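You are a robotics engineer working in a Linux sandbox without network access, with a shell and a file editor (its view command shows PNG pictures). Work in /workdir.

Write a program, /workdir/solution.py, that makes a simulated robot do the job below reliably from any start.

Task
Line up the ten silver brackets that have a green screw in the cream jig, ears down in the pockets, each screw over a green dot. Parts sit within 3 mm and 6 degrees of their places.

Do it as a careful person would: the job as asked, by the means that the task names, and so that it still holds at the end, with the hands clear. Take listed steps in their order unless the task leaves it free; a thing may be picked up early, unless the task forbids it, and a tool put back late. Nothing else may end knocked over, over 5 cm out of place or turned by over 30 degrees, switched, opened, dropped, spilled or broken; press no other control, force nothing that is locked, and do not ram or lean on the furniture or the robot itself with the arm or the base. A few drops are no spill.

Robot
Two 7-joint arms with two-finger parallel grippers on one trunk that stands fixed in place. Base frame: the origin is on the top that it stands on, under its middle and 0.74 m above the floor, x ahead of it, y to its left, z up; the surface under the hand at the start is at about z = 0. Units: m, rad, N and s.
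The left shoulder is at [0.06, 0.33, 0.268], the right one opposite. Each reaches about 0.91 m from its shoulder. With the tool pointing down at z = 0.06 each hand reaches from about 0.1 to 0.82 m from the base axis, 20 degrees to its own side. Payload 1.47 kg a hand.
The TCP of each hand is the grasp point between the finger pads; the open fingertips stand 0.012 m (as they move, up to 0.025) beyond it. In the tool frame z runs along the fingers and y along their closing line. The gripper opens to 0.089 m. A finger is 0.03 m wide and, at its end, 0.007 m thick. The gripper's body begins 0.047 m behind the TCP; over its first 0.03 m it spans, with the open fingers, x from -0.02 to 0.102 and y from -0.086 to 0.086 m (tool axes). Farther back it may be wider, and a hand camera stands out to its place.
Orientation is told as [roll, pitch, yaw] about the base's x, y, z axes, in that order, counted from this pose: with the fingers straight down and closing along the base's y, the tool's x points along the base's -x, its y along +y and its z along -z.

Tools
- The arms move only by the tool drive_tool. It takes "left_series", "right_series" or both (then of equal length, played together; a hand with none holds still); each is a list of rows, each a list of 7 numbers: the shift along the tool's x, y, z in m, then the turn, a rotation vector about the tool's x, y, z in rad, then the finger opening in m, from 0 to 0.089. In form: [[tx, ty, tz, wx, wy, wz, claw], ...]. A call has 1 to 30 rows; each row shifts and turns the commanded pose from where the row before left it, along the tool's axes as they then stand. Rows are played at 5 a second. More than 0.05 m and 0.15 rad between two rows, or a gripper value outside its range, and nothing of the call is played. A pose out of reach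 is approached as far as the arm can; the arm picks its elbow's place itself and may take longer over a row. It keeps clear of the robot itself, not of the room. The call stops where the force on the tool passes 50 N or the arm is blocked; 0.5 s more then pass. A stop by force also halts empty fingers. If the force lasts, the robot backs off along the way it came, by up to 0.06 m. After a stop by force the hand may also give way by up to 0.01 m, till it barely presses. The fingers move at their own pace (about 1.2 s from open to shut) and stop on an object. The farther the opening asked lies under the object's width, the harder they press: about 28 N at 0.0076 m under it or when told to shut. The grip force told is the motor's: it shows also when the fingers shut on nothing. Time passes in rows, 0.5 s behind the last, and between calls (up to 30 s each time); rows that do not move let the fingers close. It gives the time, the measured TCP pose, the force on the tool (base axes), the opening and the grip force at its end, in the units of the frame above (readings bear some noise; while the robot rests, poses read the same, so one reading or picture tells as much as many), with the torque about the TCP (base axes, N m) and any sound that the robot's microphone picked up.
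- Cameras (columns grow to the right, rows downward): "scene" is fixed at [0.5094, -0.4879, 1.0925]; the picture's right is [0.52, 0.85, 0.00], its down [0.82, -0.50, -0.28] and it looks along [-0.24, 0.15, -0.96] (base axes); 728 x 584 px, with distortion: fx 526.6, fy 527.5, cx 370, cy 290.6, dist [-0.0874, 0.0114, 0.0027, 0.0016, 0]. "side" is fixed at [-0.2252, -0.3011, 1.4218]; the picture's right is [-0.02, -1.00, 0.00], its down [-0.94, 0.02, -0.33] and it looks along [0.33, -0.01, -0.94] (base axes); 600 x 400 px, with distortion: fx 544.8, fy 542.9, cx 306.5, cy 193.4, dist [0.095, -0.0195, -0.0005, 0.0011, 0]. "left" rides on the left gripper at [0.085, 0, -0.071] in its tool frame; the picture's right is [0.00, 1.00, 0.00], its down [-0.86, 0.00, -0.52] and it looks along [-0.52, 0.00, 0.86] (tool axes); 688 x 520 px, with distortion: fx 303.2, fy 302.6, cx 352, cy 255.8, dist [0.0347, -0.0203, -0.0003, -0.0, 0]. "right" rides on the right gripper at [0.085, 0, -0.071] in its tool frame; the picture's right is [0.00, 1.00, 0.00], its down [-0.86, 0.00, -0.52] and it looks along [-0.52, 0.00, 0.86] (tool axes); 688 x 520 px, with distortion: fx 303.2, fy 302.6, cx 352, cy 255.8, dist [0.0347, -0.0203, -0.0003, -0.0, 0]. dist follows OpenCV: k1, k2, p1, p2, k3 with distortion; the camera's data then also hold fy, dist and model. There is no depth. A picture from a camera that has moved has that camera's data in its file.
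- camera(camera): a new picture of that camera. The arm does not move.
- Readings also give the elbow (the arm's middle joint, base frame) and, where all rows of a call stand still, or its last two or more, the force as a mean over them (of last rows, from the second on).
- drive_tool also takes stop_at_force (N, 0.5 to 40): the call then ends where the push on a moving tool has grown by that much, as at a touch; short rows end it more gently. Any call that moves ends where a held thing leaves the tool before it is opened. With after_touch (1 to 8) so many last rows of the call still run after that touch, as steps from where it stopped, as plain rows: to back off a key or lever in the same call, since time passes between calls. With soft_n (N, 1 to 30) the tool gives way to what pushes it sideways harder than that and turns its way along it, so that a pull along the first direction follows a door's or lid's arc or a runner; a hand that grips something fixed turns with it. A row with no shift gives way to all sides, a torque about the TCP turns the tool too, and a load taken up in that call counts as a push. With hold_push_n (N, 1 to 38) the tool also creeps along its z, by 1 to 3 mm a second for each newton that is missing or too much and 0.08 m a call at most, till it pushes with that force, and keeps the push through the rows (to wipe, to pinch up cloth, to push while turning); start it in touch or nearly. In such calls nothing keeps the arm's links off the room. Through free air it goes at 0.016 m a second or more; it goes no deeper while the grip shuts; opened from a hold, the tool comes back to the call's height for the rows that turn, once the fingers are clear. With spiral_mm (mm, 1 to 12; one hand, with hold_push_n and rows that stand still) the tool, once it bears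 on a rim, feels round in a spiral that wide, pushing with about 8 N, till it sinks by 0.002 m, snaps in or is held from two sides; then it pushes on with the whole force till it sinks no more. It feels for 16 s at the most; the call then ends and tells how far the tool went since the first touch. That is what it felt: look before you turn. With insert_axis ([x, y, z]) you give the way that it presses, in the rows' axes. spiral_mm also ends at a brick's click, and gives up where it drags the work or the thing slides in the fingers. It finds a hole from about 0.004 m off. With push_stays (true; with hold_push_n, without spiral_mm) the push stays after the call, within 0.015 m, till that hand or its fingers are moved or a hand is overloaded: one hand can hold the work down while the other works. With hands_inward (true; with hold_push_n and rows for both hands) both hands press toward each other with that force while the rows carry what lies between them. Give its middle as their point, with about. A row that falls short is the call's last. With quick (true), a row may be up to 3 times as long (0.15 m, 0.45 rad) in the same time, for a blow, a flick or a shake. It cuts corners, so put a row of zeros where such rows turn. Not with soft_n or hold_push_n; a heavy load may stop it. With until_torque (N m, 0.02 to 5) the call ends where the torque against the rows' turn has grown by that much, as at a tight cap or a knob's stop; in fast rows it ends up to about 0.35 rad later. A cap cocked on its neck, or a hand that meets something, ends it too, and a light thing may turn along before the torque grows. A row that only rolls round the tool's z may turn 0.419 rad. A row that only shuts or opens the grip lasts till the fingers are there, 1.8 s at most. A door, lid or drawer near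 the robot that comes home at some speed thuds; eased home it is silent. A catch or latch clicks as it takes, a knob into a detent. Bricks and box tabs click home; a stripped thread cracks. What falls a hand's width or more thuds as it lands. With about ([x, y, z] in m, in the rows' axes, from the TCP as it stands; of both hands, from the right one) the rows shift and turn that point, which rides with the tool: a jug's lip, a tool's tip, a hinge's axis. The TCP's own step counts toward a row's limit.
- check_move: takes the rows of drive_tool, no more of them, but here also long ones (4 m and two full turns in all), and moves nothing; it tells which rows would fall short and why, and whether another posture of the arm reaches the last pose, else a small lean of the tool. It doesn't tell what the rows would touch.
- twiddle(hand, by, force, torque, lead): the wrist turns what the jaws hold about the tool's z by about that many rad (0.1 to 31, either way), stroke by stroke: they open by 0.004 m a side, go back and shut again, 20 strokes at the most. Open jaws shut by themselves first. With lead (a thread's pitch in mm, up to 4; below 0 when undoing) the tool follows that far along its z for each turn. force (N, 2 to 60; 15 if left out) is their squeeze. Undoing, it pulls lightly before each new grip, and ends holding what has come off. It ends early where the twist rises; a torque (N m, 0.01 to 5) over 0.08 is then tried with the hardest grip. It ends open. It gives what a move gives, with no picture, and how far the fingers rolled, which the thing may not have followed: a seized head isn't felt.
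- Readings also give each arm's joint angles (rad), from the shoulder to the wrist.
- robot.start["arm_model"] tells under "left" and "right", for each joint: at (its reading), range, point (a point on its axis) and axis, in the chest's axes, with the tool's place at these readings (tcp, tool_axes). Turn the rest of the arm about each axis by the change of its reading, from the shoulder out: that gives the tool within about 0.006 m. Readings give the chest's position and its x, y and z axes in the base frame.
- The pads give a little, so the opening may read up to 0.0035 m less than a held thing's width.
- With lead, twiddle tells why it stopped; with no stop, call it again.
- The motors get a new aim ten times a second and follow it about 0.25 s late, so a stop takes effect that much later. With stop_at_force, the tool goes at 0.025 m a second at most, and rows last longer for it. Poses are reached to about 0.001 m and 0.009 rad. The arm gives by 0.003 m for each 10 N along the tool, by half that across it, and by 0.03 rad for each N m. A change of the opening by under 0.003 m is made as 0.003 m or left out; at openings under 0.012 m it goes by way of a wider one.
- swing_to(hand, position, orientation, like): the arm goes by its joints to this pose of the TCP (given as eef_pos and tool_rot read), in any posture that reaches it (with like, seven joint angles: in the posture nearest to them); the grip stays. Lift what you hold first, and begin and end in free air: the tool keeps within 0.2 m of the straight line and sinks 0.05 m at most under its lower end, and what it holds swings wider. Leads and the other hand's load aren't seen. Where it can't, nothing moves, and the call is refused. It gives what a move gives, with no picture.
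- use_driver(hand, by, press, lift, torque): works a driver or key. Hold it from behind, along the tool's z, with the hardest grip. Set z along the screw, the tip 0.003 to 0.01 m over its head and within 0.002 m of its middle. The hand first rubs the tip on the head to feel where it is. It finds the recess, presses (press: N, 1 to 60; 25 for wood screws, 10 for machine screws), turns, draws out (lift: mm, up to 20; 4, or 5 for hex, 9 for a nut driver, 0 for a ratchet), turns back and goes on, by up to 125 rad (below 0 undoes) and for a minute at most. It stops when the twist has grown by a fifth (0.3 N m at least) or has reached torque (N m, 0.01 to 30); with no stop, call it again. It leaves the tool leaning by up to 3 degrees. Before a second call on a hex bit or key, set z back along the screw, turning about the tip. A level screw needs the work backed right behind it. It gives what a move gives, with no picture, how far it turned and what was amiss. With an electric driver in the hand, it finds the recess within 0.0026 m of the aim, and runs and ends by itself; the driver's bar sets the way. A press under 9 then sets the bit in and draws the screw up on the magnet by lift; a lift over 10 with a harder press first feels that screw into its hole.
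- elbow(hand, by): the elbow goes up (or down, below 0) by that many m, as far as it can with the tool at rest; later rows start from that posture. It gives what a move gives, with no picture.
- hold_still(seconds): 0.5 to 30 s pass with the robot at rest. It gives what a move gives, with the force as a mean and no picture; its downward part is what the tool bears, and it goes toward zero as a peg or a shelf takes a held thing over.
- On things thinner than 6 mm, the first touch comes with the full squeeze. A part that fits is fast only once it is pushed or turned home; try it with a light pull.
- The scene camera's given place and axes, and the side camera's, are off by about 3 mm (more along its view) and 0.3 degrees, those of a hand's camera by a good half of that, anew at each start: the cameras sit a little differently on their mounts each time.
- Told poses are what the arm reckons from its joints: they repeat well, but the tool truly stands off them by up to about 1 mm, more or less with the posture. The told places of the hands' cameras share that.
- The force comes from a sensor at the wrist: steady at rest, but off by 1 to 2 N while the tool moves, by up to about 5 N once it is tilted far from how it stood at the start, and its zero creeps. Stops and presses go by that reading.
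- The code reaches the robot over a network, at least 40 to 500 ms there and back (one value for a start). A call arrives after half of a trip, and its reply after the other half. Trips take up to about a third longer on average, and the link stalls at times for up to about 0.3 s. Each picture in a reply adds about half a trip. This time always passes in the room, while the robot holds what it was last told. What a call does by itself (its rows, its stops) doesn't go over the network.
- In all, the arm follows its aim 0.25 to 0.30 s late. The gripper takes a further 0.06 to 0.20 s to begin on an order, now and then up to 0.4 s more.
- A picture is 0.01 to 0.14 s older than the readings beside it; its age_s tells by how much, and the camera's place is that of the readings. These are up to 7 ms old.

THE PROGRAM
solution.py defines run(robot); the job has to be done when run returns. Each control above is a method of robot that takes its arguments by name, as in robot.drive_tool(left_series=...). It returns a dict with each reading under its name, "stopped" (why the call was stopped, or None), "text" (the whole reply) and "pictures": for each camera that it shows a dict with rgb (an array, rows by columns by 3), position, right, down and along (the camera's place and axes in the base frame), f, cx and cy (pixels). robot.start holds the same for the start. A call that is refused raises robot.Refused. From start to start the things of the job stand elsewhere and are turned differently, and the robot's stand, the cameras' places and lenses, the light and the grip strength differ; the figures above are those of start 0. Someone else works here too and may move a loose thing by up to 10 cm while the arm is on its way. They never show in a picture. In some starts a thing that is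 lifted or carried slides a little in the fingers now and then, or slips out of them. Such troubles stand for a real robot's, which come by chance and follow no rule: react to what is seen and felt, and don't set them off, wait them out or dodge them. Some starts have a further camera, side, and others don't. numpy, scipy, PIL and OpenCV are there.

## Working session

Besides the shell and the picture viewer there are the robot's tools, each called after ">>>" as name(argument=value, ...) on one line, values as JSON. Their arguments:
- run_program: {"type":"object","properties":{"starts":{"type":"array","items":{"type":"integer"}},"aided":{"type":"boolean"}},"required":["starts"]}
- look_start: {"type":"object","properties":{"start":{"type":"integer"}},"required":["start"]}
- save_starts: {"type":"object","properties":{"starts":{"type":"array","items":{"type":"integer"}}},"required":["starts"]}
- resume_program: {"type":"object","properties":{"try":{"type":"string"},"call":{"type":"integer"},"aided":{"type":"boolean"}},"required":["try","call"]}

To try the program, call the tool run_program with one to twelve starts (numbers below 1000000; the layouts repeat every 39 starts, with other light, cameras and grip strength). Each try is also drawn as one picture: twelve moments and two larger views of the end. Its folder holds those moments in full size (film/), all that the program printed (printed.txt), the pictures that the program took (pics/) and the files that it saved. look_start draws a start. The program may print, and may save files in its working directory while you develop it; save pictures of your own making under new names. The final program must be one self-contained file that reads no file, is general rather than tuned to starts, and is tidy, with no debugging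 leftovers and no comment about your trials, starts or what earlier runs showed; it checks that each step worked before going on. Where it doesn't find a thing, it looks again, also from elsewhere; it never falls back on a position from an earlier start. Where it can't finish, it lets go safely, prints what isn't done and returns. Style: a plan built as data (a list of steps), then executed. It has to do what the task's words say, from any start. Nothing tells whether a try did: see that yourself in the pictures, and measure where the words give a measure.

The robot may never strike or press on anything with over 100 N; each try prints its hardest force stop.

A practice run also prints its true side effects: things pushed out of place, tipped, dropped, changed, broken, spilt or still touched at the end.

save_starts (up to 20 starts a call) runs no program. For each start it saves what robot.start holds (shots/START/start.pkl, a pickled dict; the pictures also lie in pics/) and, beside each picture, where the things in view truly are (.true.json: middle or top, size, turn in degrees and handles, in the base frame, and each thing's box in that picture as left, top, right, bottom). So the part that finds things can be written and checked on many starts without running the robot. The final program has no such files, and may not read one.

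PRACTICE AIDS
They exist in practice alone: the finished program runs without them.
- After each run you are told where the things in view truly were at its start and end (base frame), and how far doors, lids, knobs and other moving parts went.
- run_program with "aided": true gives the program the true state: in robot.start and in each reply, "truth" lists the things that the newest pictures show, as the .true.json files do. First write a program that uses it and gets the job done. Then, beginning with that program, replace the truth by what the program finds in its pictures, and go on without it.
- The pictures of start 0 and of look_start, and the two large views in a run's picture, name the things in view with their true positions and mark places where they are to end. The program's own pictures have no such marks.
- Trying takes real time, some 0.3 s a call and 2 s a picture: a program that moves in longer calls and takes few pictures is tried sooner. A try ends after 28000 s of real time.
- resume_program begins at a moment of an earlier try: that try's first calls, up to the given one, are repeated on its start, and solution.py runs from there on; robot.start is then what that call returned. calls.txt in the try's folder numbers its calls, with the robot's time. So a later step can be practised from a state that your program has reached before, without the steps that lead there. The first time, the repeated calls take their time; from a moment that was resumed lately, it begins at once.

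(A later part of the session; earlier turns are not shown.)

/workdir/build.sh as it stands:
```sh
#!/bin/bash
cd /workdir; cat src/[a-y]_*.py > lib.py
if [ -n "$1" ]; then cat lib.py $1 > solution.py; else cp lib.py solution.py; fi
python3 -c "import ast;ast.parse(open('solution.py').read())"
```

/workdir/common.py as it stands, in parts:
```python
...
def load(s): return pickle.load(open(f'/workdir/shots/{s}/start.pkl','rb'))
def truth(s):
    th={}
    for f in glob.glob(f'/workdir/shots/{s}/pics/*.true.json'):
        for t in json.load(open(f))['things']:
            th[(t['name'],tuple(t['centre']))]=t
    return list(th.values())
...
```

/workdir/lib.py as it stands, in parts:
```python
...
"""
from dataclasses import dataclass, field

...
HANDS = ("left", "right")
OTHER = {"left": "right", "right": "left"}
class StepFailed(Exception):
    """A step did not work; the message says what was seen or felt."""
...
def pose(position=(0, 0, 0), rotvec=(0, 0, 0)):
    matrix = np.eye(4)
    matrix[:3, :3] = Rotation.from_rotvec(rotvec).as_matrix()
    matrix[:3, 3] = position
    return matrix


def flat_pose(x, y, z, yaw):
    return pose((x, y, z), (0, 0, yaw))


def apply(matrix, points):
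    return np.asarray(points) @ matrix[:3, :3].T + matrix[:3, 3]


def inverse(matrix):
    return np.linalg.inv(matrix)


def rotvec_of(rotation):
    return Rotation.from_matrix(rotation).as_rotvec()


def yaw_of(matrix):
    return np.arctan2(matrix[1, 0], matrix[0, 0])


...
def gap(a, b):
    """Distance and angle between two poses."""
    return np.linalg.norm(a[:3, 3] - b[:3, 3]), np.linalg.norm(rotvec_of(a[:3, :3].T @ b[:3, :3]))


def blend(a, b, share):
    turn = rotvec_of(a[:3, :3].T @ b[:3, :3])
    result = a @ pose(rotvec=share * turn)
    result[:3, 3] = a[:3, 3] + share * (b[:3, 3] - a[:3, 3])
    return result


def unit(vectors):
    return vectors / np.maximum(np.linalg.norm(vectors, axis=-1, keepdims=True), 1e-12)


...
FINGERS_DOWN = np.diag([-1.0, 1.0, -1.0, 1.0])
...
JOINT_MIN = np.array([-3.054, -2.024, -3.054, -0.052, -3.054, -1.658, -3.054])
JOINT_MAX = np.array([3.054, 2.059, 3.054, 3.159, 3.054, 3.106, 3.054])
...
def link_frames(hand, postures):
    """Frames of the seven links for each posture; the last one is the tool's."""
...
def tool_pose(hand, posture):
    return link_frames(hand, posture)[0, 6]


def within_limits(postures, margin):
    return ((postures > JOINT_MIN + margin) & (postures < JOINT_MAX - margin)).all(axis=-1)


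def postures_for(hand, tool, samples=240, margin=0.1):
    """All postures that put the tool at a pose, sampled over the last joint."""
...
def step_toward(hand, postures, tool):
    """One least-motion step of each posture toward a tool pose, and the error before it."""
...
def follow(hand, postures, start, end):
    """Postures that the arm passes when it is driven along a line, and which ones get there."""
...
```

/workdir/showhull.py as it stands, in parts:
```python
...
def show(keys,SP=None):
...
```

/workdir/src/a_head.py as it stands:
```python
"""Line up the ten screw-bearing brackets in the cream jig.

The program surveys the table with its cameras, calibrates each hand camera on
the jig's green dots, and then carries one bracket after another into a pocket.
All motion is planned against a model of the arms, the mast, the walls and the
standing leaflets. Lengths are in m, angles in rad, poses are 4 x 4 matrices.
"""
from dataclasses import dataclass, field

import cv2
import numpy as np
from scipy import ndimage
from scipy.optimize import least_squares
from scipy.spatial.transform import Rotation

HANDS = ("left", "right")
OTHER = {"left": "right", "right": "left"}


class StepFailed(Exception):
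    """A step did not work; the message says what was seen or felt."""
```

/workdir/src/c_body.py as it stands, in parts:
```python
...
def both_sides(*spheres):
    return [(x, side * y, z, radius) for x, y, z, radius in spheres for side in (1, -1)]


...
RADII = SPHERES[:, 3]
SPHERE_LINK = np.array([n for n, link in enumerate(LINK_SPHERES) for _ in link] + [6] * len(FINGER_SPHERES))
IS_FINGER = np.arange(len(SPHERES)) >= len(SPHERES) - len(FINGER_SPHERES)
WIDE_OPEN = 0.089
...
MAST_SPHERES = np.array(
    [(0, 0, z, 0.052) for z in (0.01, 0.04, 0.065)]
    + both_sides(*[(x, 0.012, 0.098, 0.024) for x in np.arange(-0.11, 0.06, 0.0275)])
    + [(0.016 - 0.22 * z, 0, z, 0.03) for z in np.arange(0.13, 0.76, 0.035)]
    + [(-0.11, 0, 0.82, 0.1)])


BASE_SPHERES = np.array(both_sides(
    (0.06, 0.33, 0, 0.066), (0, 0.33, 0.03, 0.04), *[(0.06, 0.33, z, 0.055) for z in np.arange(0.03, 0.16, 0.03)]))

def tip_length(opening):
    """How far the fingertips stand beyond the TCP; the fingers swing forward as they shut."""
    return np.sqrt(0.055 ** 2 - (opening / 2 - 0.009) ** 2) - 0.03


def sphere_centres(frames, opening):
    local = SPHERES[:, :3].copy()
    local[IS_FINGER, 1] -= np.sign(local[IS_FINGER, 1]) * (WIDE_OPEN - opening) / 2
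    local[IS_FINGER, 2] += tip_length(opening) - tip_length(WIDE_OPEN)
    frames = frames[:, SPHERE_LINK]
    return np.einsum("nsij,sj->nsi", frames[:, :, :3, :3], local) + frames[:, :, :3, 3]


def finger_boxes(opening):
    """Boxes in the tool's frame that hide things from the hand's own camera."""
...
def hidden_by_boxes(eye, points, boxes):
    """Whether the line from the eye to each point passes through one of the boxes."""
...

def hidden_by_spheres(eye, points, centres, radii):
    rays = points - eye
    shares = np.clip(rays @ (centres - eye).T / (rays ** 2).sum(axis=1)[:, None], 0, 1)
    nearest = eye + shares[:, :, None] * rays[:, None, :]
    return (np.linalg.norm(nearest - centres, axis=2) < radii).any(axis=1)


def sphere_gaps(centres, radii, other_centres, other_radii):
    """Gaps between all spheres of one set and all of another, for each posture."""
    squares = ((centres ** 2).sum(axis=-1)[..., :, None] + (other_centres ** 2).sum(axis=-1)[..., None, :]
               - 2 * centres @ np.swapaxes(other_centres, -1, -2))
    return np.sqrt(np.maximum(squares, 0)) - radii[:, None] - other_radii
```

```bash
cd /workdir && python3 -c "
import cv2,numpy as np
ims=[cv2.imread(f'runs/003_start2/pics/{n:03d}_right.png') for n in (2,4,6,9)]
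cv2.imwrite('v/a.png',np.vstack([np.hstack(ims[:2]),np.hstack(ims[2:])]))
ims=[cv2.imread(f'runs/003_start2/pics/{n:03d}_right.png') for n in (22,24,27,29)]
cv2.imwrite('v/b.png',np.vstack([np.hstack(ims[:2]),np.hstack(ims[2:])]))
"; cat runs/003_start2/printed.txt | head -60 | cut -c1-220
```

```text
go right [0.35, -0.26, 0.25] [0, 0, 0] -> [0.3497, -0.2602, 0.2502] [0.0, -0.002, 0.004] [-0.1, -0.2, 0.0] 0.0888 None 1.1 [] [1.194, -0.88, -0.721, 2.492, -0.543, 1.412, -2.367]
time: 1.1
left_eef_pos: [0.3813, 0.0888, 0.3083]
left_tool_rot: [-0.002, 0.0, 0.001]
left_ft_force: [0.1, -0.1, 0.0]
left_ft_torque: [0.02, 0.01, 0.0]
left_width: 0.0888
left_grasp_force: 0.0
left_joint angles: [0.841, -0.267, -0.173, 2.082, -0.045, 1.321, -2.456]
left_elbow: [0.048, 0.3561, 0.564]
right_eef_pos: [0.3497, -0.2602, 0.2502]
right_tool_rot: [0.0, -0.002, 0.004]
right_ft_force: [-0.1, -0.2, 0.0]
right_ft_torque: [0.02, -0.02, 0.0]
right_width: 0.0888
right_grasp_force: 0.1
right_joint angles: [1.194, -0.88, -0.721, 2.492, -0.543, 1.412, -2.367]
right_elbow: [0.0179, -0.5289, 0.485]
right joints allow a turn about the tool's z of: [6.283, -1.571]
chest position: [0.0001, -0.0001, 0.268]
chest axes: [[1.0, 0.0, 0.0], [0.0, 1.0, 0.0], [0.0, 0.0, 1.0]]
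dict_keys(['stopped', 'text', 'time', 'left_eef_pos', 'left_tool_rot', 'left_ft_force', 'left_ft_torque', 'left_width', 'left_grasp_force', 'left_joint angles', 'left_elbow', 'right_eef_pos', 'right_tool_rot', 'right_ft_
taken
dict_keys(['stopped', 'text', 'taken', 'truth', 'pictures'])
go right [0.33, -0.15, 0.15] [0, 0, 0] -> [0.3303, -0.1501, 0.1501] [-0.002, 0.002, -0.007] [0.1, 0.0, 0.2] 0.0888 None 3.2 [] [1.426, -0.559, -0.82, 2.637, -0.49, 0.969, -2.152]
go right [0.33, -0.2, 0.06] [0, 0, 0] -> [0.3303, -0.2003, 0.0597] [-0.002, -0.002, 0.002] [0.1, -0.3, 0.0] 0.0888 None 4.8 [] [1.379, -0.384, -1.044, 2.815, -0.602, 0.613, -2.262]
go right [0.3, -0.25, 0.06] [0, 0, 1.57] -> [0.3243, -0.2312, 0.0662] [-0.002, -0.023, 1.011] [-1.3, 0.0, 0.0] 0.0888 stopped in row 10 (right hand): the arm was blocked (forearm on something outside); the commanded pose
go right [0.3, -0.2, 0.04] [0, 0, 1.57] -> [0.3275, -0.2215, 0.0665] [0.004, -0.028, 1.016] [0.1, -0.1, 0.0] 0.0888 stopped in row 2 (right hand): the arm was blocked (forearm on something outside); the commanded pose is
go right [0.345, -0.411, 0.1] [0, 0, 1.24] -> [0.3368, -0.2194, 0.0718] [-0.005, -0.028, 1.019] [0.3, 0.1, -0.1] 0.0888 stopped in row 2 (right hand): the arm was blocked (forearm on something outside); the commanded pos
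go right [0.345, -0.411, 0.045] [0, 0, 1.24] -> [0.3453, -0.2298, 0.074] [-0.017, -0.033, 1.007] [1.5, -2.3, 0.4] 0.0888 stopped in row 2 (right hand): the arm was blocked (forearm on something outside); the commanded po
go right [0.345, -0.411, 0.045] [0, 0, -0.33] -> [0.3441, -0.2325, 0.0735] [-0.015, -0.033, 0.977] [-0.2, 0.0, 0.2] 0.0888 stopped in row 2 (right hand): the arm was blocked (forearm on something outside); the commanded 
go right [0.385, -0.425, 0.045] [0, 0, -0.33] -> [0.3847, -0.4255, 0.0452] [0.002, -0.003, -0.33] [0.3, -0.1, 0.0] 0.0888 None 23.4 [] [1.169, -0.665, -1.571, 2.641, -1.023, 0.805, -2.367]
go right [0.345, -0.411, 0.045] [0, 0, -1.9] -> [0.346, -0.4102, 0.0448] [-0.002, -0.007, -1.901] [0.3, 0.1, 0.4] 0.0888 None 26.8 [] [0.826, -0.405, -1.241, 2.815, -0.738, 0.597, -0.984]
go right [0.345, -0.411, 0.045] [0, 0, -2.8] -> [0.3445, -0.4109, 0.0451] [0.0, 0.0, -2.801] [0.0, 0.1, 0.1] 0.0888 None 29.4 [] [0.665, -0.314, -1.065, 2.84, -0.565, 0.527, -0.218]
go right [0.345, -0.411, 0.045] [0, 0, -3.47] -> [0.345, -0.4112, 0.045] [0.0, 0.0, 2.812] [0.0, 0.2, 0.3] 0.0888 None 31.4 [] [0.564, -0.271, -0.944, 2.845, -0.464, 0.503, 0.38]
go right [0.345, -0.411, 0.2] [0, 0, -2] -> [0.3446, -0.4117, 0.2005] [0.002, 0.005, -2.0] [0.2, 0.0, 0.2] 0.0888 None 34.6 [] [0.684, -0.89, -0.819, 2.609, -0.628, 1.288, -0.852]
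go right [0.4, -0.2, 0.2] [0, 0, 0] -> [0.4002, -0.1999, 0.1994] [-0.003, 0.003, 0.0] [-0.1, 0.1, 0.3] 0.0888 None 38.3 [] [1.623, -0.761, -1.077, 2.402, -0.693, 1.255, -2.194]
go right [0.47, -0.13, 0.15] [0, -0.4, 0] -> [0.4696, -0.1308, 0.1505] [-0.002, -0.4, -0.003] [-0.2, -0.3, 0.2] 0.0888 None 39.6 [] [1.831, -0.405, -1.311, 2.464, -1.042, 0.674, -1.857]
right hand would fall short: row 1 (row 1: the arm would meet the other arm; short by 0.708 m and 0.0 rad; no clear posture reaches the last pose from here)
```

View /workdir/v/a.png

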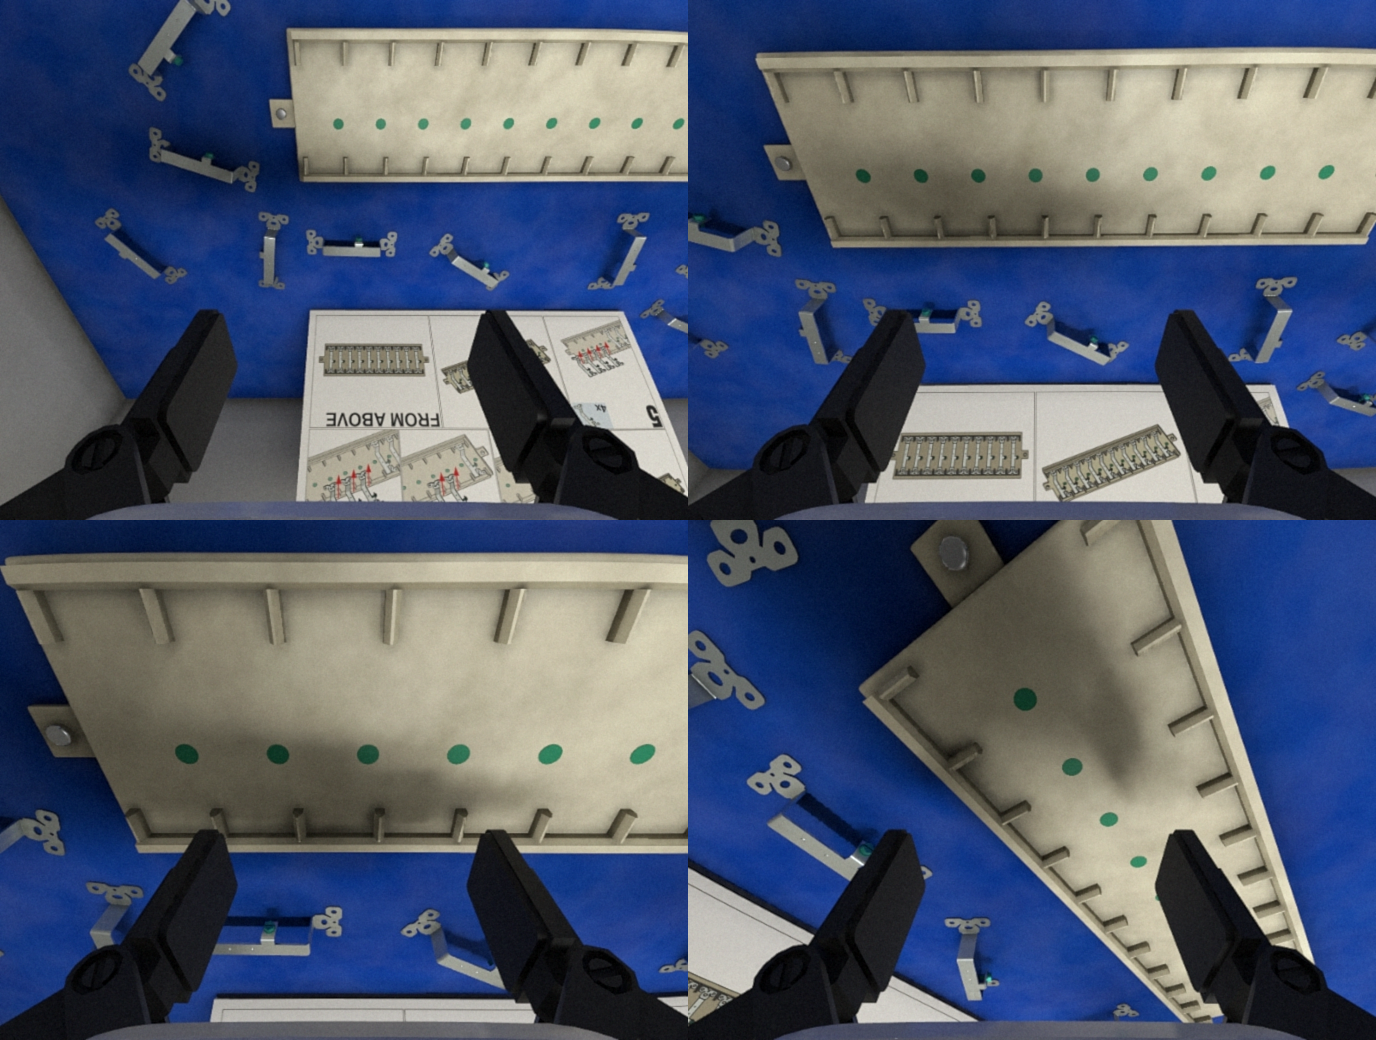

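View /workdir/v/b.png

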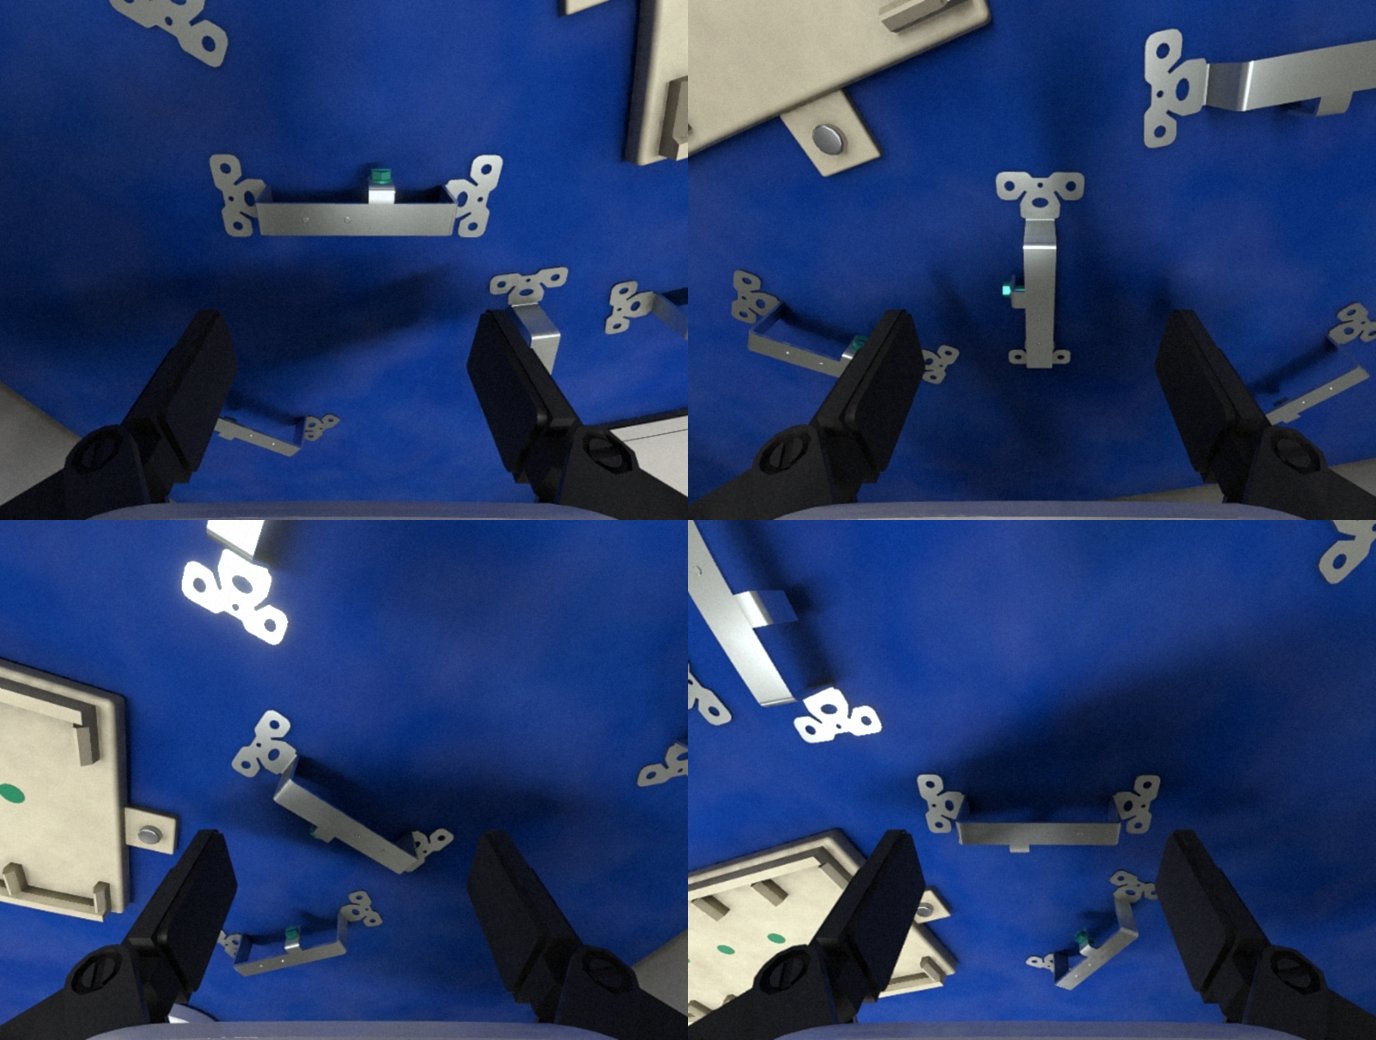

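```bash
cd /workdir && python3 - <<'EOF'
import re
s=open('src/c_body.py').read()
old=s[s.index('def hidden_by_spheres'):s.index('def sphere_gaps')]
new='''def hidden_by_spheres(eye, rays, spheres):
    """Whether each unit ray from the eye meets one of the spheres."""
    distances = np.linalg.norm(spheres[:, :3] - eye, axis=1)
    reach = np.sqrt(np.maximum(distances ** 2 - spheres[:, 3] ** 2, 0))
    return (rays @ (spheres[:, :3] - eye).T > reach).any(axis=1)


def arm_spheres(hand, posture, opening=WIDE_OPEN):
    return np.column_stack([sphere_centres(link_frames(hand, posture), opening)[0], RADII])


'''
s=s.replace(old,new)
s=s.replace('''    + [(-0.11, 0, 0.82, 0.1)])


BASE''','''    + [(-0.11, 0, 0.82, 0.1)])
BASE''')
open('src/c_body.py','w').write(s)
EOF
cat > src/d_view.py <<'EOF'
# ----------------------------------------------------------------- pictures

@dataclass
class View:
    """One picture with its camera; for a hand's camera also the hand's state."""
    rgb: np.ndarray
    camera: np.ndarray
    matrix: np.ndarray
    distortion: np.ndarray
    hand: str = None
    tool: np.ndarray = None
    opening: float = WIDE_OPEN
    covered: np.ndarray = None

    @classmethod
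    def of(cls, picture):
        camera = pose(picture["position"])
        camera[:3, :3] = Rotation.from_matrix(
            np.array([picture["right"], picture["down"], picture["along"]]).T).as_matrix()
        matrix = np.array([[picture["f"], 0, picture["cx"]], [0, picture.get("fy", picture["f"]), picture["cy"]],
                           [0, 0, 1]])
        rgb = np.asarray(picture["rgb"], np.float32)
        return cls(rgb, camera, matrix, np.array(picture.get("dist", np.zeros(5)), float))

    @property
    def eye(self):
        return self.camera[:3, 3]

    def project(self, points, camera=None):
        """Pixels of points in the base frame; those far out of view get negative ones."""
        local = apply(inverse(self.camera if camera is None else camera), points)
        depth = np.maximum(local[..., 2], 1e-6)
        x, y = local[..., 0] / depth, local[..., 1] / depth
        k1, k2, p1, p2, k3 = self.distortion
        r2 = x * x + y * y
        radial = 1 + r2 * (k1 + r2 * (k2 + r2 * k3))
        bent = np.stack([x * radial + 2 * p1 * x * y + p2 * (r2 + 2 * x * x),
                         y * radial + p1 * (r2 + 2 * y * y) + 2 * p2 * x * y], axis=-1)
        return np.where(r2[..., None] < 2.4, bent * np.diag(self.matrix)[:2] + self.matrix[:2, 2], -100.0)

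    def rays(self, pixels):
        flat = cv2.undistortPoints(np.array(pixels, float).reshape(-1, 1, 2), self.matrix, self.distortion)[:, 0]
        return unit(np.column_stack([flat, np.ones(len(flat))]) @ self.camera[:3, :3].T)

    def on_plane(self, pixels, height):
        """Points at a given height that these pixels show."""
        rays = self.rays(pixels)
        return self.eye + rays * ((height - self.eye[2]) / np.minimum(rays[:, 2:], -1e-6))

    def cover(self, spheres):
        """Mark the pixels in which the robot's arms and mast stand."""
        rows, columns = self.rgb.shape[:2]
        coarse = np.stack(np.meshgrid(np.arange(2, columns, 4), np.arange(2, rows, 4)), axis=-1)
        hidden = hidden_by_spheres(self.eye, self.rays(coarse), spheres).reshape(coarse.shape[:2])
        self.covered = cv2.resize(hidden.astype(np.float32), (columns, rows))

    def shows(self, points):
        """Whether points lie in the picture and clear of the robot."""
        pixels = self.project(points)
        rows, columns = self.rgb.shape[:2]
        shown = ((pixels >= 3) & (pixels < (columns - 4, rows - 4))).all(axis=-1) & (sample(self.covered, pixels) < 0.5)
        if self.hand:
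            to_tool = inverse(self.tool)
            shown[shown] = ~hidden_by_boxes(apply(to_tool, self.eye), apply(to_tool, points[shown]),
                                            finger_boxes(self.opening))
        return shown

    def pixel_size(self, points):
        """Length on a level surface that one pixel covers at these points, taken both ways."""
        here = self.project(points)
        along_x, along_y = (self.project(points + step) - here for step in ((1e-4, 0, 0), (0, 1e-4, 0)))
        area = np.abs(along_x[..., 0] * along_y[..., 1] - along_x[..., 1] * along_y[..., 0])
        return 1e-4 / np.sqrt(np.maximum(area, 1e-12))

    @cached_property
    def smooth(self):
        return cv2.GaussianBlur(self.rgb, (0, 0), 0.6)

    @cached_property
    def not_blue(self):
        """0 where a pixel has the table's blue, 1 where it has not."""
        red, _, blue = np.moveaxis(self.smooth, 2, 0)
        return np.clip((0.52 - (blue - red) / (blue + red + 8)) / 0.3, 0, 1)

    @cached_property
    def greenness(self):
        """Above 0.5 on the green of dots and screws, near 0 on metal, jig and table."""
        red, green, blue = np.moveaxis(self.smooth, 2, 0)
        over_red = (green - red) / (green + red + 12) / 0.4
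        not_table = (green / (blue + 4) - 0.62) / 0.3
        return np.clip(np.minimum(over_red, not_table), 0, 1)


def sample(image, pixels):
    """Image values at fractional pixels, given as an array of any shape that ends in 2."""
    count = pixels.size // 2
    padded = np.zeros((count // 1024 + 1, 1024, 2), np.float32)
    padded.reshape(-1, 2)[:count] = pixels.reshape(-1, 2)
    values = cv2.remap(image, padded, None, cv2.INTER_LINEAR, borderMode=cv2.BORDER_REPLICATE)
    return values.reshape(-1, *image.shape[2:])[:count].reshape(pixels.shape[:-1] + image.shape[2:])


def plane_grid(low, high, step, height):
    x, y = np.meshgrid(np.arange(low[0], high[0], step), np.arange(low[1], high[1], step), indexing="ij")
    return np.stack([x, y, np.full_like(x, height)], axis=-1)


EOF
sed -i 's/^from dataclasses import dataclass, field$/from dataclasses import dataclass, field\nfrom functools import cached_property/' src/a_head.py
cat > src/e_room.py <<'EOF'
# ----------------------------------------------------------------- the room

CELL = 0.005
LEAFLET_HEIGHT, LEAFLET_DEPTH = 0.265, 0.193
CLUTTER_HEIGHT = 0.028
REAR_LIMIT = -0.33


def without_specks(mask, width):
    size = 2 * round(width / CELL / 2) + 1
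    return ndimage.maximum_filter(ndimage.minimum_filter(mask, size), size)


class Room:
    """A map of the blue table. Walls stand where it ends, and leaflets lean against the far one."""

    def __init__(self):
        self.cells = plane_grid((-0.2, -1.2), (1.1, 1.2), CELL, 0)
        self.x, self.y = self.cells[:, 0, 0], self.cells[0, :, 1]
        self.weight = np.zeros(self.cells.shape[:2])
        self.blueness = np.zeros(self.cells.shape[:2])
        self.ever_blue = np.zeros(self.cells.shape[:2], bool)
        self.right, self.left, self.far = self.y[0], self.y[-1], self.x[-1]
        self.leaflets = np.zeros((0, 3))

    def add(self, view):
        """Blend a picture into the map; newer and closer pictures count for more."""
        shown = unit(view.eye - self.cells)[..., 2] > 0.45
        shown[shown] = view.shows(self.cells[shown])
        points = self.cells[shown]
        pixels = view.project(points)
        blue = (sample(view.not_blue, pixels) < 0.3) & (sample(view.smooth, pixels)[:, 2] > 30)
        weight = view.pixel_size(points) ** -2
        self.weight[shown] = 0.7 * self.weight[shown] + weight
        self.blueness[shown] += (blue - self.blueness[shown]) * weight / self.weight[shown]
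        self.ever_blue[shown] |= blue

    def find_walls_and_leaflets(self):
        table = (self.blueness > 0.5) & (self.x > 0.1)[:, None]
        rows = np.flatnonzero(table.sum(axis=1) * CELL > 0.06)
        columns = np.flatnonzero(table.sum(axis=0) * CELL > 0.06)
        if len(rows) == 0 or len(columns) == 0:
            raise StepFailed("no picture shows the blue table")
        self.far, self.right = self.x[rows[-1]], self.y[columns[0]]
        past_left = self.weight[rows[0]:rows[-1], columns[-1] + 4:columns[-1] + 12] > 0
        self.left = self.y[columns[-1]] if past_left.size and past_left.mean() > 0.7 else self.y[-1]

        solid = ~without_specks(self.ever_blue, 0.01)[:rows[-1] - 5]
        solid[:, :columns[0] + 3] = False
        depth = np.cumprod(without_specks(solid, 0.13)[::-1], axis=0).sum(axis=0)
        fronts = self.x[len(solid) - 1] - CELL * depth
        runs, count = ndimage.label(depth > 0)
        strips = [strip for run in range(1, count + 1) for strip in
                  np.array_split(np.flatnonzero(runs == run), 1 + int((runs == run).sum() * CELL / 0.11))]
        self.leaflets = np.array([(fronts[strip].min(), self.y[strip[0]] - CELL, self.y[strip[-1]] + CELL)
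                                  for strip in strips]).reshape(-1, 3)

    def wall_distance(self, points):
        x, y = points[..., 0], points[..., 1]
        return np.minimum.reduce([self.far - x, y - self.right, self.left - y, x - REAR_LIMIT])

    def leaflet_distance(self, points):
        """Signed distance to the wedges that rise from each leaflet's front edge."""
        front, right, left = self.leaflets.T
        x, y, z = (points[..., axis, None] for axis in range(3))
        over_slope = ((front - x) * LEAFLET_HEIGHT + z * LEAFLET_DEPTH) / np.hypot(LEAFLET_HEIGHT, LEAFLET_DEPTH)
        before = np.maximum(np.maximum(over_slope, z - LEAFLET_HEIGHT), front - x)
        beside = np.maximum(right - y, y - left)
        distances = np.where(beside > 0, np.hypot(np.maximum(before, 0), beside), before)
        return distances.min(axis=-1, initial=1.0)

    def clutter(self):
        """Points that fill the low things on the table which are bulkier than a bracket."""
        points = self.cells[without_specks((self.blueness < 0.5) & (self.weight > 0), 0.02)]
        return np.vstack([points + (0, 0, height) for height in (0.008, 0.02)])

    def free_radius(self):
        return ndimage.distance_transform_edt(~without_specks(self.blueness < 0.5, 0.01)) * CELL


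EOF
cat > src/f_paths.py <<'EOF'
# ------------------------------------------------------------ path planning

TRANSIT_MARGIN = 0.015
JOINT_WEIGHTS = np.array([1, 1, 1, 1, 0.7, 0.7, 0.25])
SELF_PAIRS = ((SPHERE_LINK >= 4, SPHERE_LINK <= 1, 0.02),
              (SPHERE_LINK == 6, (SPHERE_LINK >= 2) & (SPHERE_LINK <= 4), 0.015))


def effort(a, b):
    return np.linalg.norm((a - b) * JOINT_WEIGHTS, axis=-1)


def between(a, b, step=0.03):
    return np.linspace(a, b, 2 + int(effort(a, b) / step))


@dataclass
class Planner:
    """Tests and finds paths for one arm while the other stands still."""
    room: Room
    hand: str
    other_arm: np.ndarray
    opening: float
    load: np.ndarray = None  # pose of a held bracket in the tool's frame

    def clearance(self, postures, in_transit=True):
        """Least gap of each posture to anything, less the margin that this thing calls for."""
        frames = link_frames(self.hand, postures)
        centres = sphere_centres(frames, self.opening)
        gaps = [sphere_gaps(centres[:, a], RADII[a], centres[:, b], RADII[b]) - margin for a, b, margin in SELF_PAIRS]
        radii, is_tip, far_out = RADII, IS_FINGER, SPHERE_LINK >= 3
        if self.load is not None:
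            ears = apply(self.load, BRACKET_SPHERES[:, :3]) @ np.swapaxes(frames[:, 6, :3, :3], 1, 2)
            centres = np.concatenate([centres, ears + frames[:, 6, None, :3, 3]], axis=1)
            radii = np.append(radii, BRACKET_SPHERES[:, 3])
            is_tip, far_out = (np.append(mask, [True] * len(BRACKET_SPHERES)) for mask in (is_tip, far_out))
        base_margins = np.where(is_tip, 0.026, 0.018)
        base_margins[len(RADII):] = 0
        heights = centres[..., 2] - radii - CLUTTER_HEIGHT
        gaps += [
            self.room.wall_distance(centres) - radii - 0.018,
            self.room.leaflet_distance(centres) - radii - 0.006,
            heights + TRANSIT_MARGIN * is_tip if in_transit else heights[:, ~is_tip],
            sphere_gaps(centres[:, far_out], (radii + base_margins)[far_out], BASE_SPHERES[:, :3], BASE_SPHERES[:, 3]),
            sphere_gaps(centres, radii, MAST_SPHERES[:, :3], MAST_SPHERES[:, 3]) - 0.002,
            sphere_gaps(centres, radii, self.other_arm[:, :3], self.other_arm[:, 3]) - 0.03]
        return np.min([values.reshape(len(frames), -1).min(axis=1) for values in gaps], axis=0)

    def stances(self, tool):
        """Clear postures for a tool pose in free air, and their clearances."""
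        postures = postures_for(self.hand, tool)
        if len(postures) == 0:
            return postures, np.zeros(0)
        clearances = self.clearance(postures)
        return postures[clearances > 0], clearances[clearances > 0]

    def descents(self, postures, top, bottom):
        """Least clearance on the straight way down from each posture; negative where it can't be driven."""
        track, reached = follow(self.hand, postures, top, bottom)
        track = track[:, ::-2]
        clearances = self.clearance(track.reshape(-1, 7), in_transit=False).reshape(track.shape[:2]).min(axis=1)
        return np.where(reached, clearances, -1.0)

    def route(self, start, goal, random, patience=600):
        """Waypoints from one posture to another, or None. A load is kept low and level if that can be."""
        ends = np.array([start, goal])
        at_ends = self.clearance(ends) - 0.002

        def clear(a, b):
            postures = between(a, b)
            near_ends = (at_ends + 0.03 * effort(postures[:, None], ends)).min(axis=1)
            return (self.clearance(postures) >= np.minimum(near_ends, TRANSIT_MARGIN)).all()

        def passable(path):
            return within_limits(np.array(path[1:-1]).reshape(-1, 7), 0.08).all() and all(map(clear, path, path[1:]))

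        detours = (start + goal) / 2 + random.normal(size=(60, 7)) * np.linspace(0.05, 0.6, 60)[:, None]
        paths = [[start, goal]] + [[start, via, goal] for via in detours]
        if self.load is not None:
            for path in filter(None, map(self.levelled, paths)):
                if passable(path):
                    return path
        return next(filter(passable, paths), None) or grown_path(start, goal, clear, random, patience)

    def levelled(self, path):
        """The path bent so that the load stays as high and as upright as at its ends, or None."""
        postures = np.vstack([between(a, b, 0.35)[:-1] for a, b in zip(path, path[1:])] + [path[-1]])
        first, last = link_frames(self.hand, [path[0], path[-1]])[:, 6] @ self.load
        heights = np.linspace(first[2, 3], last[2, 3], len(postures))
        for _ in range(6):
            loads = link_frames(self.hand, postures)[:, 6] @ self.load
            goals = np.array([flat_pose(*load[:2, 3], height, yaw_of(load)) for load, height in zip(loads, heights)])
            postures, error = step_toward(self.hand, postures, goals @ inverse(self.load))
        postures[0], postures[-1] = path[0], path[-1]
        if error[1:-1].max(initial=0) < 0.002 and effort(postures[1:], postures[:-1]).max() < 0.7:
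            return list(postures)
        return None


def grown_path(start, goal, clear, random, patience):
    """Two random trees grown toward each other; the path between them is then cut short."""
    trees = [[[start]], [[goal]]]

    def extend(tree, target):
        branch = min(tree, key=lambda path: effort(path[-1], target))
        share = min(1, 0.5 / max(effort(branch[-1], target), 1e-9))
        step = branch[-1] + share * (target - branch[-1])
        if not clear(branch[-1], step):
            return None
        tree.append(branch + [step])
        return tree[-1]

    for turn in range(patience):
        target = start + random.random() * (goal - start) + random.normal(size=7) * random.uniform(0.2, 1.5)
        grown = met = extend(trees[turn % 2], np.clip(target, JOINT_MIN + 0.1, JOINT_MAX - 0.1))
        while met:
            met = extend(trees[1 - turn % 2], grown[-1])
            if met and effort(met[-1], grown[-1]) < 1e-6:
                path = grown + met[-2::-1]
                return cut_short(path[::-1] if turn % 2 else path, clear)
    return None


def cut_short(path, clear):
    if len(path) <= 2:
        return path
    farthest = next((n for n in range(len(path) - 1, 1, -1) if clear(path[0], path[n])), 1)
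    return [path[0]] + cut_short(path[farthest:], clear)


EOF
cat >> src/c_body.py <<'EOF'
EOF
python3 - <<'EOF'
s=open('/workdir/src/c_body.py').read()
s=s.replace('''

def tip_length''','''BRACKET_SPHERES = np.array(both_sides((0.046, 0.009, 0.004, 0.009), (-0.046, 0.009, 0.004, 0.009)))


def tip_length''')
open('/workdir/src/c_body.py','w').write(s)
EOF
sed -n 20,40p src/c_body.py
cat > src/g_rig.py <<'EOF'
# ---------------------------------------------------------------- the robot

class Rig:
    """The robot's controls in terms of poses, with its latest readings."""

    def __init__(self, robot):
        self.robot = robot
        self.readings = robot.start
        self.told_mount = {hand: inverse(self.tool(hand)) @ View.of(robot.start["pictures"][hand]).camera
                           for hand in HANDS}
        self.mount = dict(self.told_mount)
        self.asked_opening = {hand: WIDE_OPEN for hand in HANDS}
        self.fixed_cameras = [name for name in robot.start["pictures"] if name not in HANDS]

    def tool(self, hand):
        turn = Rotation.from_euler("xyz", self.readings[hand + "_tool_rot"]).as_rotvec()
        return pose(self.readings[hand + "_eef_pos"], turn) @ FINGERS_DOWN

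    def posture(self, hand):
        return np.array(self.readings[hand + "_joint angles"], float)

    def opening(self, hand):
        return self.readings[hand + "_width"]

    def spheres(self, hand):
        return arm_spheres(hand, self.posture(hand), self.opening(hand))

    def sight_blockers(self, camera, spheres=None):
        """The robot's spheres that a camera can have in view; its own hand is left out."""
        arms = [self.spheres(hand) for hand in HANDS if hand != camera]
        if camera in HANDS:
            arms.append((self.spheres(camera) if spheres is None else spheres)[SPHERE_LINK <= 4])
        return np.vstack(arms + [MAST_SPHERES, BASE_SPHERES])

    def view_of(self, camera, picture):
        view = View.of(picture)
        if camera in HANDS:
            view.hand, view.opening = camera, self.opening(camera)
            view.tool = view.camera @ inverse(self.told_mount[camera])
            view.camera = view.tool @ self.mount[camera]
        view.cover(self.sight_blockers(camera))
        return view

    def look(self, camera):
        return self.view_of(camera, self.robot.camera(camera=camera)["pictures"][camera])

    def play(self, hand, rows, **options):
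        """Play rows for one hand; returns why they were stopped, or None."""
        try:
            self.readings = self.robot.drive_tool(**{hand + "_series": rows}, **options)
        except self.robot.Refused as refusal:
            raise StepFailed(f"a move of the {hand} hand was refused: {refusal}") from refusal
        return self.readings["stopped"]

    def drive(self, hand, goal, stride=0.02, **options):
        """Drive the tool along a straight line to a pose."""
        start = self.tool(hand)
        distance, angle = gap(start, goal)
        count = min(30, 1 + int(max(distance / stride, angle / 0.1)))
        poses = [blend(start, goal, share) for share in np.linspace(0, 1, count + 1)]
        steps = [inverse(a) @ b for a, b in zip(poses, poses[1:])]
        rows = [[*map(float, step[:3, 3]), *map(float, rotvec_of(step[:3, :3])), self.asked_opening[hand]]
                for step in steps]
        return self.play(hand, rows, **options)

    def set_opening(self, hand, opening):
        if opening != self.asked_opening[hand]:
            self.asked_opening[hand] = opening
            self.play(hand, [[0, 0, 0, 0, 0, 0, opening]])

    def swing(self, hand, posture):
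        """Go by the joints to a nearby posture; returns whether the arm went and was not stopped."""
        tool = tool_pose(hand, posture)
        angles = Rotation.from_matrix((tool @ FINGERS_DOWN)[:3, :3]).as_euler("xyz")
        try:
            self.readings = self.robot.swing_to(hand=hand, position=tool[:3, 3].tolist(),
                                                orientation=angles.tolist(), like=posture.tolist())
        except self.robot.Refused:
            return False
        return not self.readings["stopped"]


EOF
./build.sh
cat > x_room.py <<'EOF'
from lib import *
from common import load,truth
import time
class Fake:
    def __init__(s,st): s.start=st
def jig_of(s):
    T=truth(s); bare=max([t['centre'] for t in T if 'bare' in t['name']],key=lambda c:c[1]); return bare[0]-0.155,bare[1]-0.158
def room_of(s):
    rig=Rig(Fake(load(s))); room=Room()
    for c,p in rig.robot.start['pictures'].items(): room.add(rig.view_of(c,p))
    room.find_walls_and_leaflets(); return rig,room
if __name__=='__main__':
  for s in range(39):
    t=time.time(); rig,room=room_of(s); jx,jy=jig_of(s)
    lf=[(round(t['centre'][0]-0.0965,3),round(t['centre'][1]-.21,2),round(t['centre'][1]+.21,2),t['yaw']) for t in truth(s) if t['name']=='leaflet']
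    L=room.leaflets; 
    runs=np.split(L,np.flatnonzero(L[1:,1]>L[:-1,2])+1) if len(L) else []
    cl=[round(Planner(room,h,rig.spheres(OTHER[h]),.089).clearance(rig.posture(h))[0],3) for h in HANDS]
    print(s,round(jx,2),round(jy,2),'R',round(room.right-jy,3),'F',round(room.far-jx,3),'L',round(room.left,2),[(r[:5,0].round(3).tolist(),round(r[0,1],2),round(r[-1,2],2)) for r in runs[:1]],lf[:1],cl)
EOF
python3 x_room.py | sed 's/np.float64//g'
```

```text
                 (0.003, 0.033, -0.066, 0.028), (-0.04, 0.01, -0.087, 0.02), (-0.04, 0.01, -0.108, 0.02)),
)
FINGER_SPHERES = both_sides(  # with the fingers wide open
    (0, 0.068, -0.065, 0.02), (0, 0.058, -0.042, 0.018), (0.007, 0.05, -0.02, 0.011), (-0.007, 0.05, -0.02, 0.011),
    (0.009, 0.048, 0.004, 0.009), (-0.009, 0.048, 0.004, 0.009))
SPHERES = np.array([sphere for link in LINK_SPHERES for sphere in link] + FINGER_SPHERES)
RADII = SPHERES[:, 3]
SPHERE_LINK = np.array([n for n, link in enumerate(LINK_SPHERES) for _ in link] + [6] * len(FINGER_SPHERES))
IS_FINGER = np.arange(len(SPHERES)) >= len(SPHERES) - len(FINGER_SPHERES)
WIDE_OPEN = 0.089
FINGER_HALF_WIDTH = 0.015
MAST_SPHERES = np.array(
    [(0, 0, z, 0.052) for z in (0.01, 0.04, 0.065)]
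    + both_sides(*[(x, 0.012, 0.098, 0.024) for x in np.arange(-0.11, 0.06, 0.0275)])
    + [(0.016 - 0.22 * z, 0, z, 0.03) for z in np.arange(0.13, 0.76, 0.035)]
    + [(-0.11, 0, 0.82, 0.1)])
BASE_SPHERES = np.array(both_sides(
    (0.06, 0.33, 0, 0.066), (0, 0.33, 0.03, 0.04), *[(0.06, 0.33, z, 0.055) for z in np.arange(0.03, 0.16, 0.03)]))
BRACKET_SPHERES = np.array(both_sides((0.046, 0.009, 0.004, 0.009), (-0.046, 0.009, 0.004, 0.009)))


0 0.3 -0.3 R -0.54 F 0.44 L 1.19 [([0.53, 0.53, 0.53, 0.53], (-0.62), (-0.18))] [(0.527, -0.61, -0.19, -90.0)] [(0.022), (0.003)]
1 0.3 0.0 R -0.55 F 0.445 L 1.19 [([0.555, 0.555, 0.555, 0.55, 0.55], (-0.22), (0.23))] [(0.55, -0.19, 0.23, -90.0)] [(0.048), (0.022)]
2 0.3 -0.1 R -0.54 F 0.445 L 1.19 [([0.545, 0.545, 0.545, 0.545], (-0.34), (0.1))] [(0.542, -0.32, 0.1, -90.0)] [(0.022), (0.008)]
3 0.3 -0.1 R -0.535 F 0.44 L 1.19 [([0.53, 0.53, 0.53, 0.53], (-0.34), (0.09))] [(0.528, -0.33, 0.09, -91.0)] [(0.022), (0.024)]
4 0.3 -0.1 R -0.545 F 0.445 L 1.19 [([0.54, 0.54, 0.54, 0.54], (-0.32), (0.1))] [(0.542, -0.32, 0.1, -90.0)] [(0.022), (0.028)]
5 0.3 -0.1 R -0.54 F 0.445 L 1.19 [([0.545, 0.54, 0.54, 0.54], (-0.33), (0.11))] [(0.542, -0.31, 0.11, -88.0)] [(0.024), (0.025)]
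6 0.25 -0.35 R -0.54 F 0.44 L 1.19 [([0.49, 0.49, 0.505, 0.505], (-0.59), (-0.16))] [(0.485, -0.58, -0.16, -87.0)] [(0.021), (0.029)]
7 0.2 -0.3 R -0.54 F 0.445 L 1.19 [([0.44, 0.44, 0.445, 0.45], (-0.55), (-0.11))] [(0.445, -0.53, -0.11, -92.0)] [(0.021), (0.052)]
8 0.3 -0.1 R -0.54 F 0.44 L 1.19 [([0.54, 0.54, 0.54, 0.54], (-0.34), (0.1))] [(0.542, -0.32, 0.1, -90.0)] [(0.024), (-0.0)]
9 0.25 -0.05 R -0.545 F 0.44 L 1.19 [([0.505, 0.505, 0.505, 0.505], (-0.22), (0.2))] [(0.495, -0.21, 0.21, -90.0)] [(0.024), (-0.008)]
10 0.25 -0.05 R -0.54 F 0.435 L 1.19 [([0.49, 0.49, 0.49, 0.49], (-0.27), (0.16))] [(0.494, -0.26, 0.16, -89.0)] [(0.023), (0.022)]
11 0.3 0.0 R -0.545 F 0.44 L 1.19 [([0.545, 0.545, 0.545, 0.545, 0.545], (-0.28), (0.19))] [(0.543, -0.24, 0.18, -90.0)] [(0.025), (0.025)]
12 0.3 0.0 R -0.545 F 0.44 L 1.19 [([0.545, 0.545, 0.545, 0.545, 0.55], (-0.23), (0.22))] [(0.546, -0.2, 0.22, -91.0)] [(0.021), (0.022)]
13 0.3 -0.1 R -0.545 F 0.44 L 1.19 [([0.54, 0.54, 0.54, 0.54, 0.54], (-0.37), (0.08))] [(0.539, -0.34, 0.08, -90.0)] [(0.022), (0.005)]
14 0.3 0.0 R -0.54 F 0.44 L 1.19 [([0.53, 0.53, 0.53, 0.53, 0.53], (-0.28), (0.18))] [(0.529, -0.24, 0.18, -91.0)] [(0.023), (0.023)]
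15 0.3 -0.05 R -0.54 F 0.44 L 1.19 [([0.55, 0.55, 0.55, 0.55], (-0.25), (0.17))] [(0.55, -0.24, 0.17, -91.0)] [(0.022), (0.005)]
16 0.3 -0.4 R -0.54 F 0.44 L 1.19 [([0.545, 0.54, 0.535, 0.535], (-0.69), (-0.26))] [] [(-0.014), (0.037)]
17 0.3 -0.4 R -0.54 F 0.44 L 1.19 [([0.54, 0.54, 0.54, 0.545], (-0.59), (-0.17))] [] [(0.021), (0.029)]
18 0.25 -0.05 R -0.54 F 0.44 L 1.19 [([0.49, 0.49, 0.49, 0.49], (-0.28), (0.16))] [(0.492, -0.27, 0.15, -90.0)] [(0.025), (-0.018)]
19 0.3 0.0 R -0.54 F 0.44 L 1.19 [([0.55, 0.55, 0.55, 0.55, 0.55], (-0.26), (0.19))] [(0.549, -0.23, 0.19, -90.0)] [(0.022), (0.022)]
20 0.3 -0.05 R -0.545 F 0.44 L 1.19 [([0.55, 0.55, 0.55, 0.55, 0.55], (-0.26), (0.18))] [(0.545, -0.24, 0.18, -90.0)] [(0.025), (0.022)]
21 0.3 0.0 R -0.54 F 0.44 L 1.19 [([0.55, 0.55, 0.55, 0.55], (-0.19), (0.24))] [(0.551, -0.18, 0.24, -89.0)] [(0.022), (-0.008)]
22 0.3 -0.1 R -0.54 F 0.445 L 1.19 [([0.54, 0.54, 0.54, 0.54], (-0.32), (0.11))] [(0.542, -0.32, 0.1, -90.0)] [(0.024), (0.013)]
23 0.3 0.0 R -0.54 F 0.44 L 1.19 [([0.545, 0.545, 0.54, 0.54, 0.54], (-0.22), (0.22))] [(0.543, -0.2, 0.22, -89.0)] [(0.026), (0.0)]
24 0.3 -0.3 R -0.54 F 0.44 L 1.19 [([0.545, 0.545, 0.54, 0.54, 0.54], (-0.51), (-0.06))] [(0.545, -0.48, -0.06, -89.0)] [(-0.029), (0.004)]
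25 0.3 0.0 R -0.54 F 0.44 L 1.19 [([0.54, 0.54, 0.54, 0.54, 0.545], (-0.26), (0.2))] [(0.542, -0.22, 0.2, -92.0)] [(0.021), (0.022)]
26 0.3 0.0 R -0.54 F 0.44 L 1.19 [([0.53, 0.53, 0.535, 0.535], (-0.23), (0.19))] [(0.532, -0.22, 0.2, -92.0)] [(0.023), (-0.007)]
27 0.25 -0.1 R -0.54 F 0.445 L 1.19 [([0.49, 0.49, 0.49, 0.495], (-0.35), (0.09))] [(0.495, -0.33, 0.09, -92.0)] [(0.025), (-0.001)]
28 0.3 -0.3 R -0.545 F 0.44 L 1.19 [([0.54, 0.54, 0.545, 0.55], (-0.52), (-0.08))] [(0.541, -0.49, -0.07, -92.0)] [(-0.019), (0.009)]
29 0.3 0.0 R -0.54 F 0.44 L 1.19 [([0.54, 0.535, 0.535, 0.535], (-0.25), (0.19))] [(0.537, -0.23, 0.19, -89.0)] [(0.025), (0.005)]
30 0.25 -0.15 R -0.545 F 0.445 L 1.19 [([0.485, 0.485, 0.485, 0.49], (-0.32), (0.1))] [(0.484, -0.32, 0.1, -91.0)] [(0.021), (0.051)]
31 0.25 -0.15 R -0.535 F 0.44 L 1.19 [([0.495, 0.495, 0.495, 0.495, 0.495], (-0.4), (0.06))] [(0.492, -0.37, 0.05, -90.0)] [(0.025), (0.022)]
32 0.3 0.0 R -0.54 F 0.445 L 1.19 [([0.545, 0.545, 0.55, 0.55], (-0.24), (0.19))] [(0.548, -0.23, 0.19, -91.0)] [(0.022), (-0.0)]
33 0.3 -0.1 R -0.54 F 0.445 L 1.19 [([0.555, 0.555, 0.555, 0.555], (-0.37), (0.05))] [(0.553, -0.36, 0.06, -90.0)] [(0.022), (-0.004)]
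34 0.3 -0.2 R -0.535 F 0.44 L 1.19 [([0.54, 0.54, 0.54, 0.54], (-0.42), (0.0))] [(0.542, -0.42, 0.0, -90.0)] [(0.021), (0.006)]
35 0.25 -0.05 R -0.54 F 0.445 L 1.19 [([0.49, 0.49, 0.485, 0.485, 0.485], (-0.33), (0.13))] [(0.488, -0.29, 0.13, -88.0)] [(0.026), (0.022)]
36 0.2 -0.2 R -0.54 F 0.44 L 1.19 [([0.435, 0.435, 0.44, 0.44], (-0.53), (-0.1))] [(0.44, -0.52, -0.1, -90.0)] [(0.022), (0.052)]
37 0.3 -0.2 R -0.54 F 0.445 L 1.19 [([0.545, 0.545, 0.545, 0.545], (-0.44), (-0.02))] [(0.546, -0.44, -0.02, -91.0)] [(0.021), (0.011)]
38 0.3 0.0 R -0.54 F 0.445 L 1.19 [([0.54, 0.54, 0.54, 0.54, 0.54], (-0.24), (0.2))] [(0.542, -0.22, 0.2, -90.0)] [(0.026), (0.022)]
```

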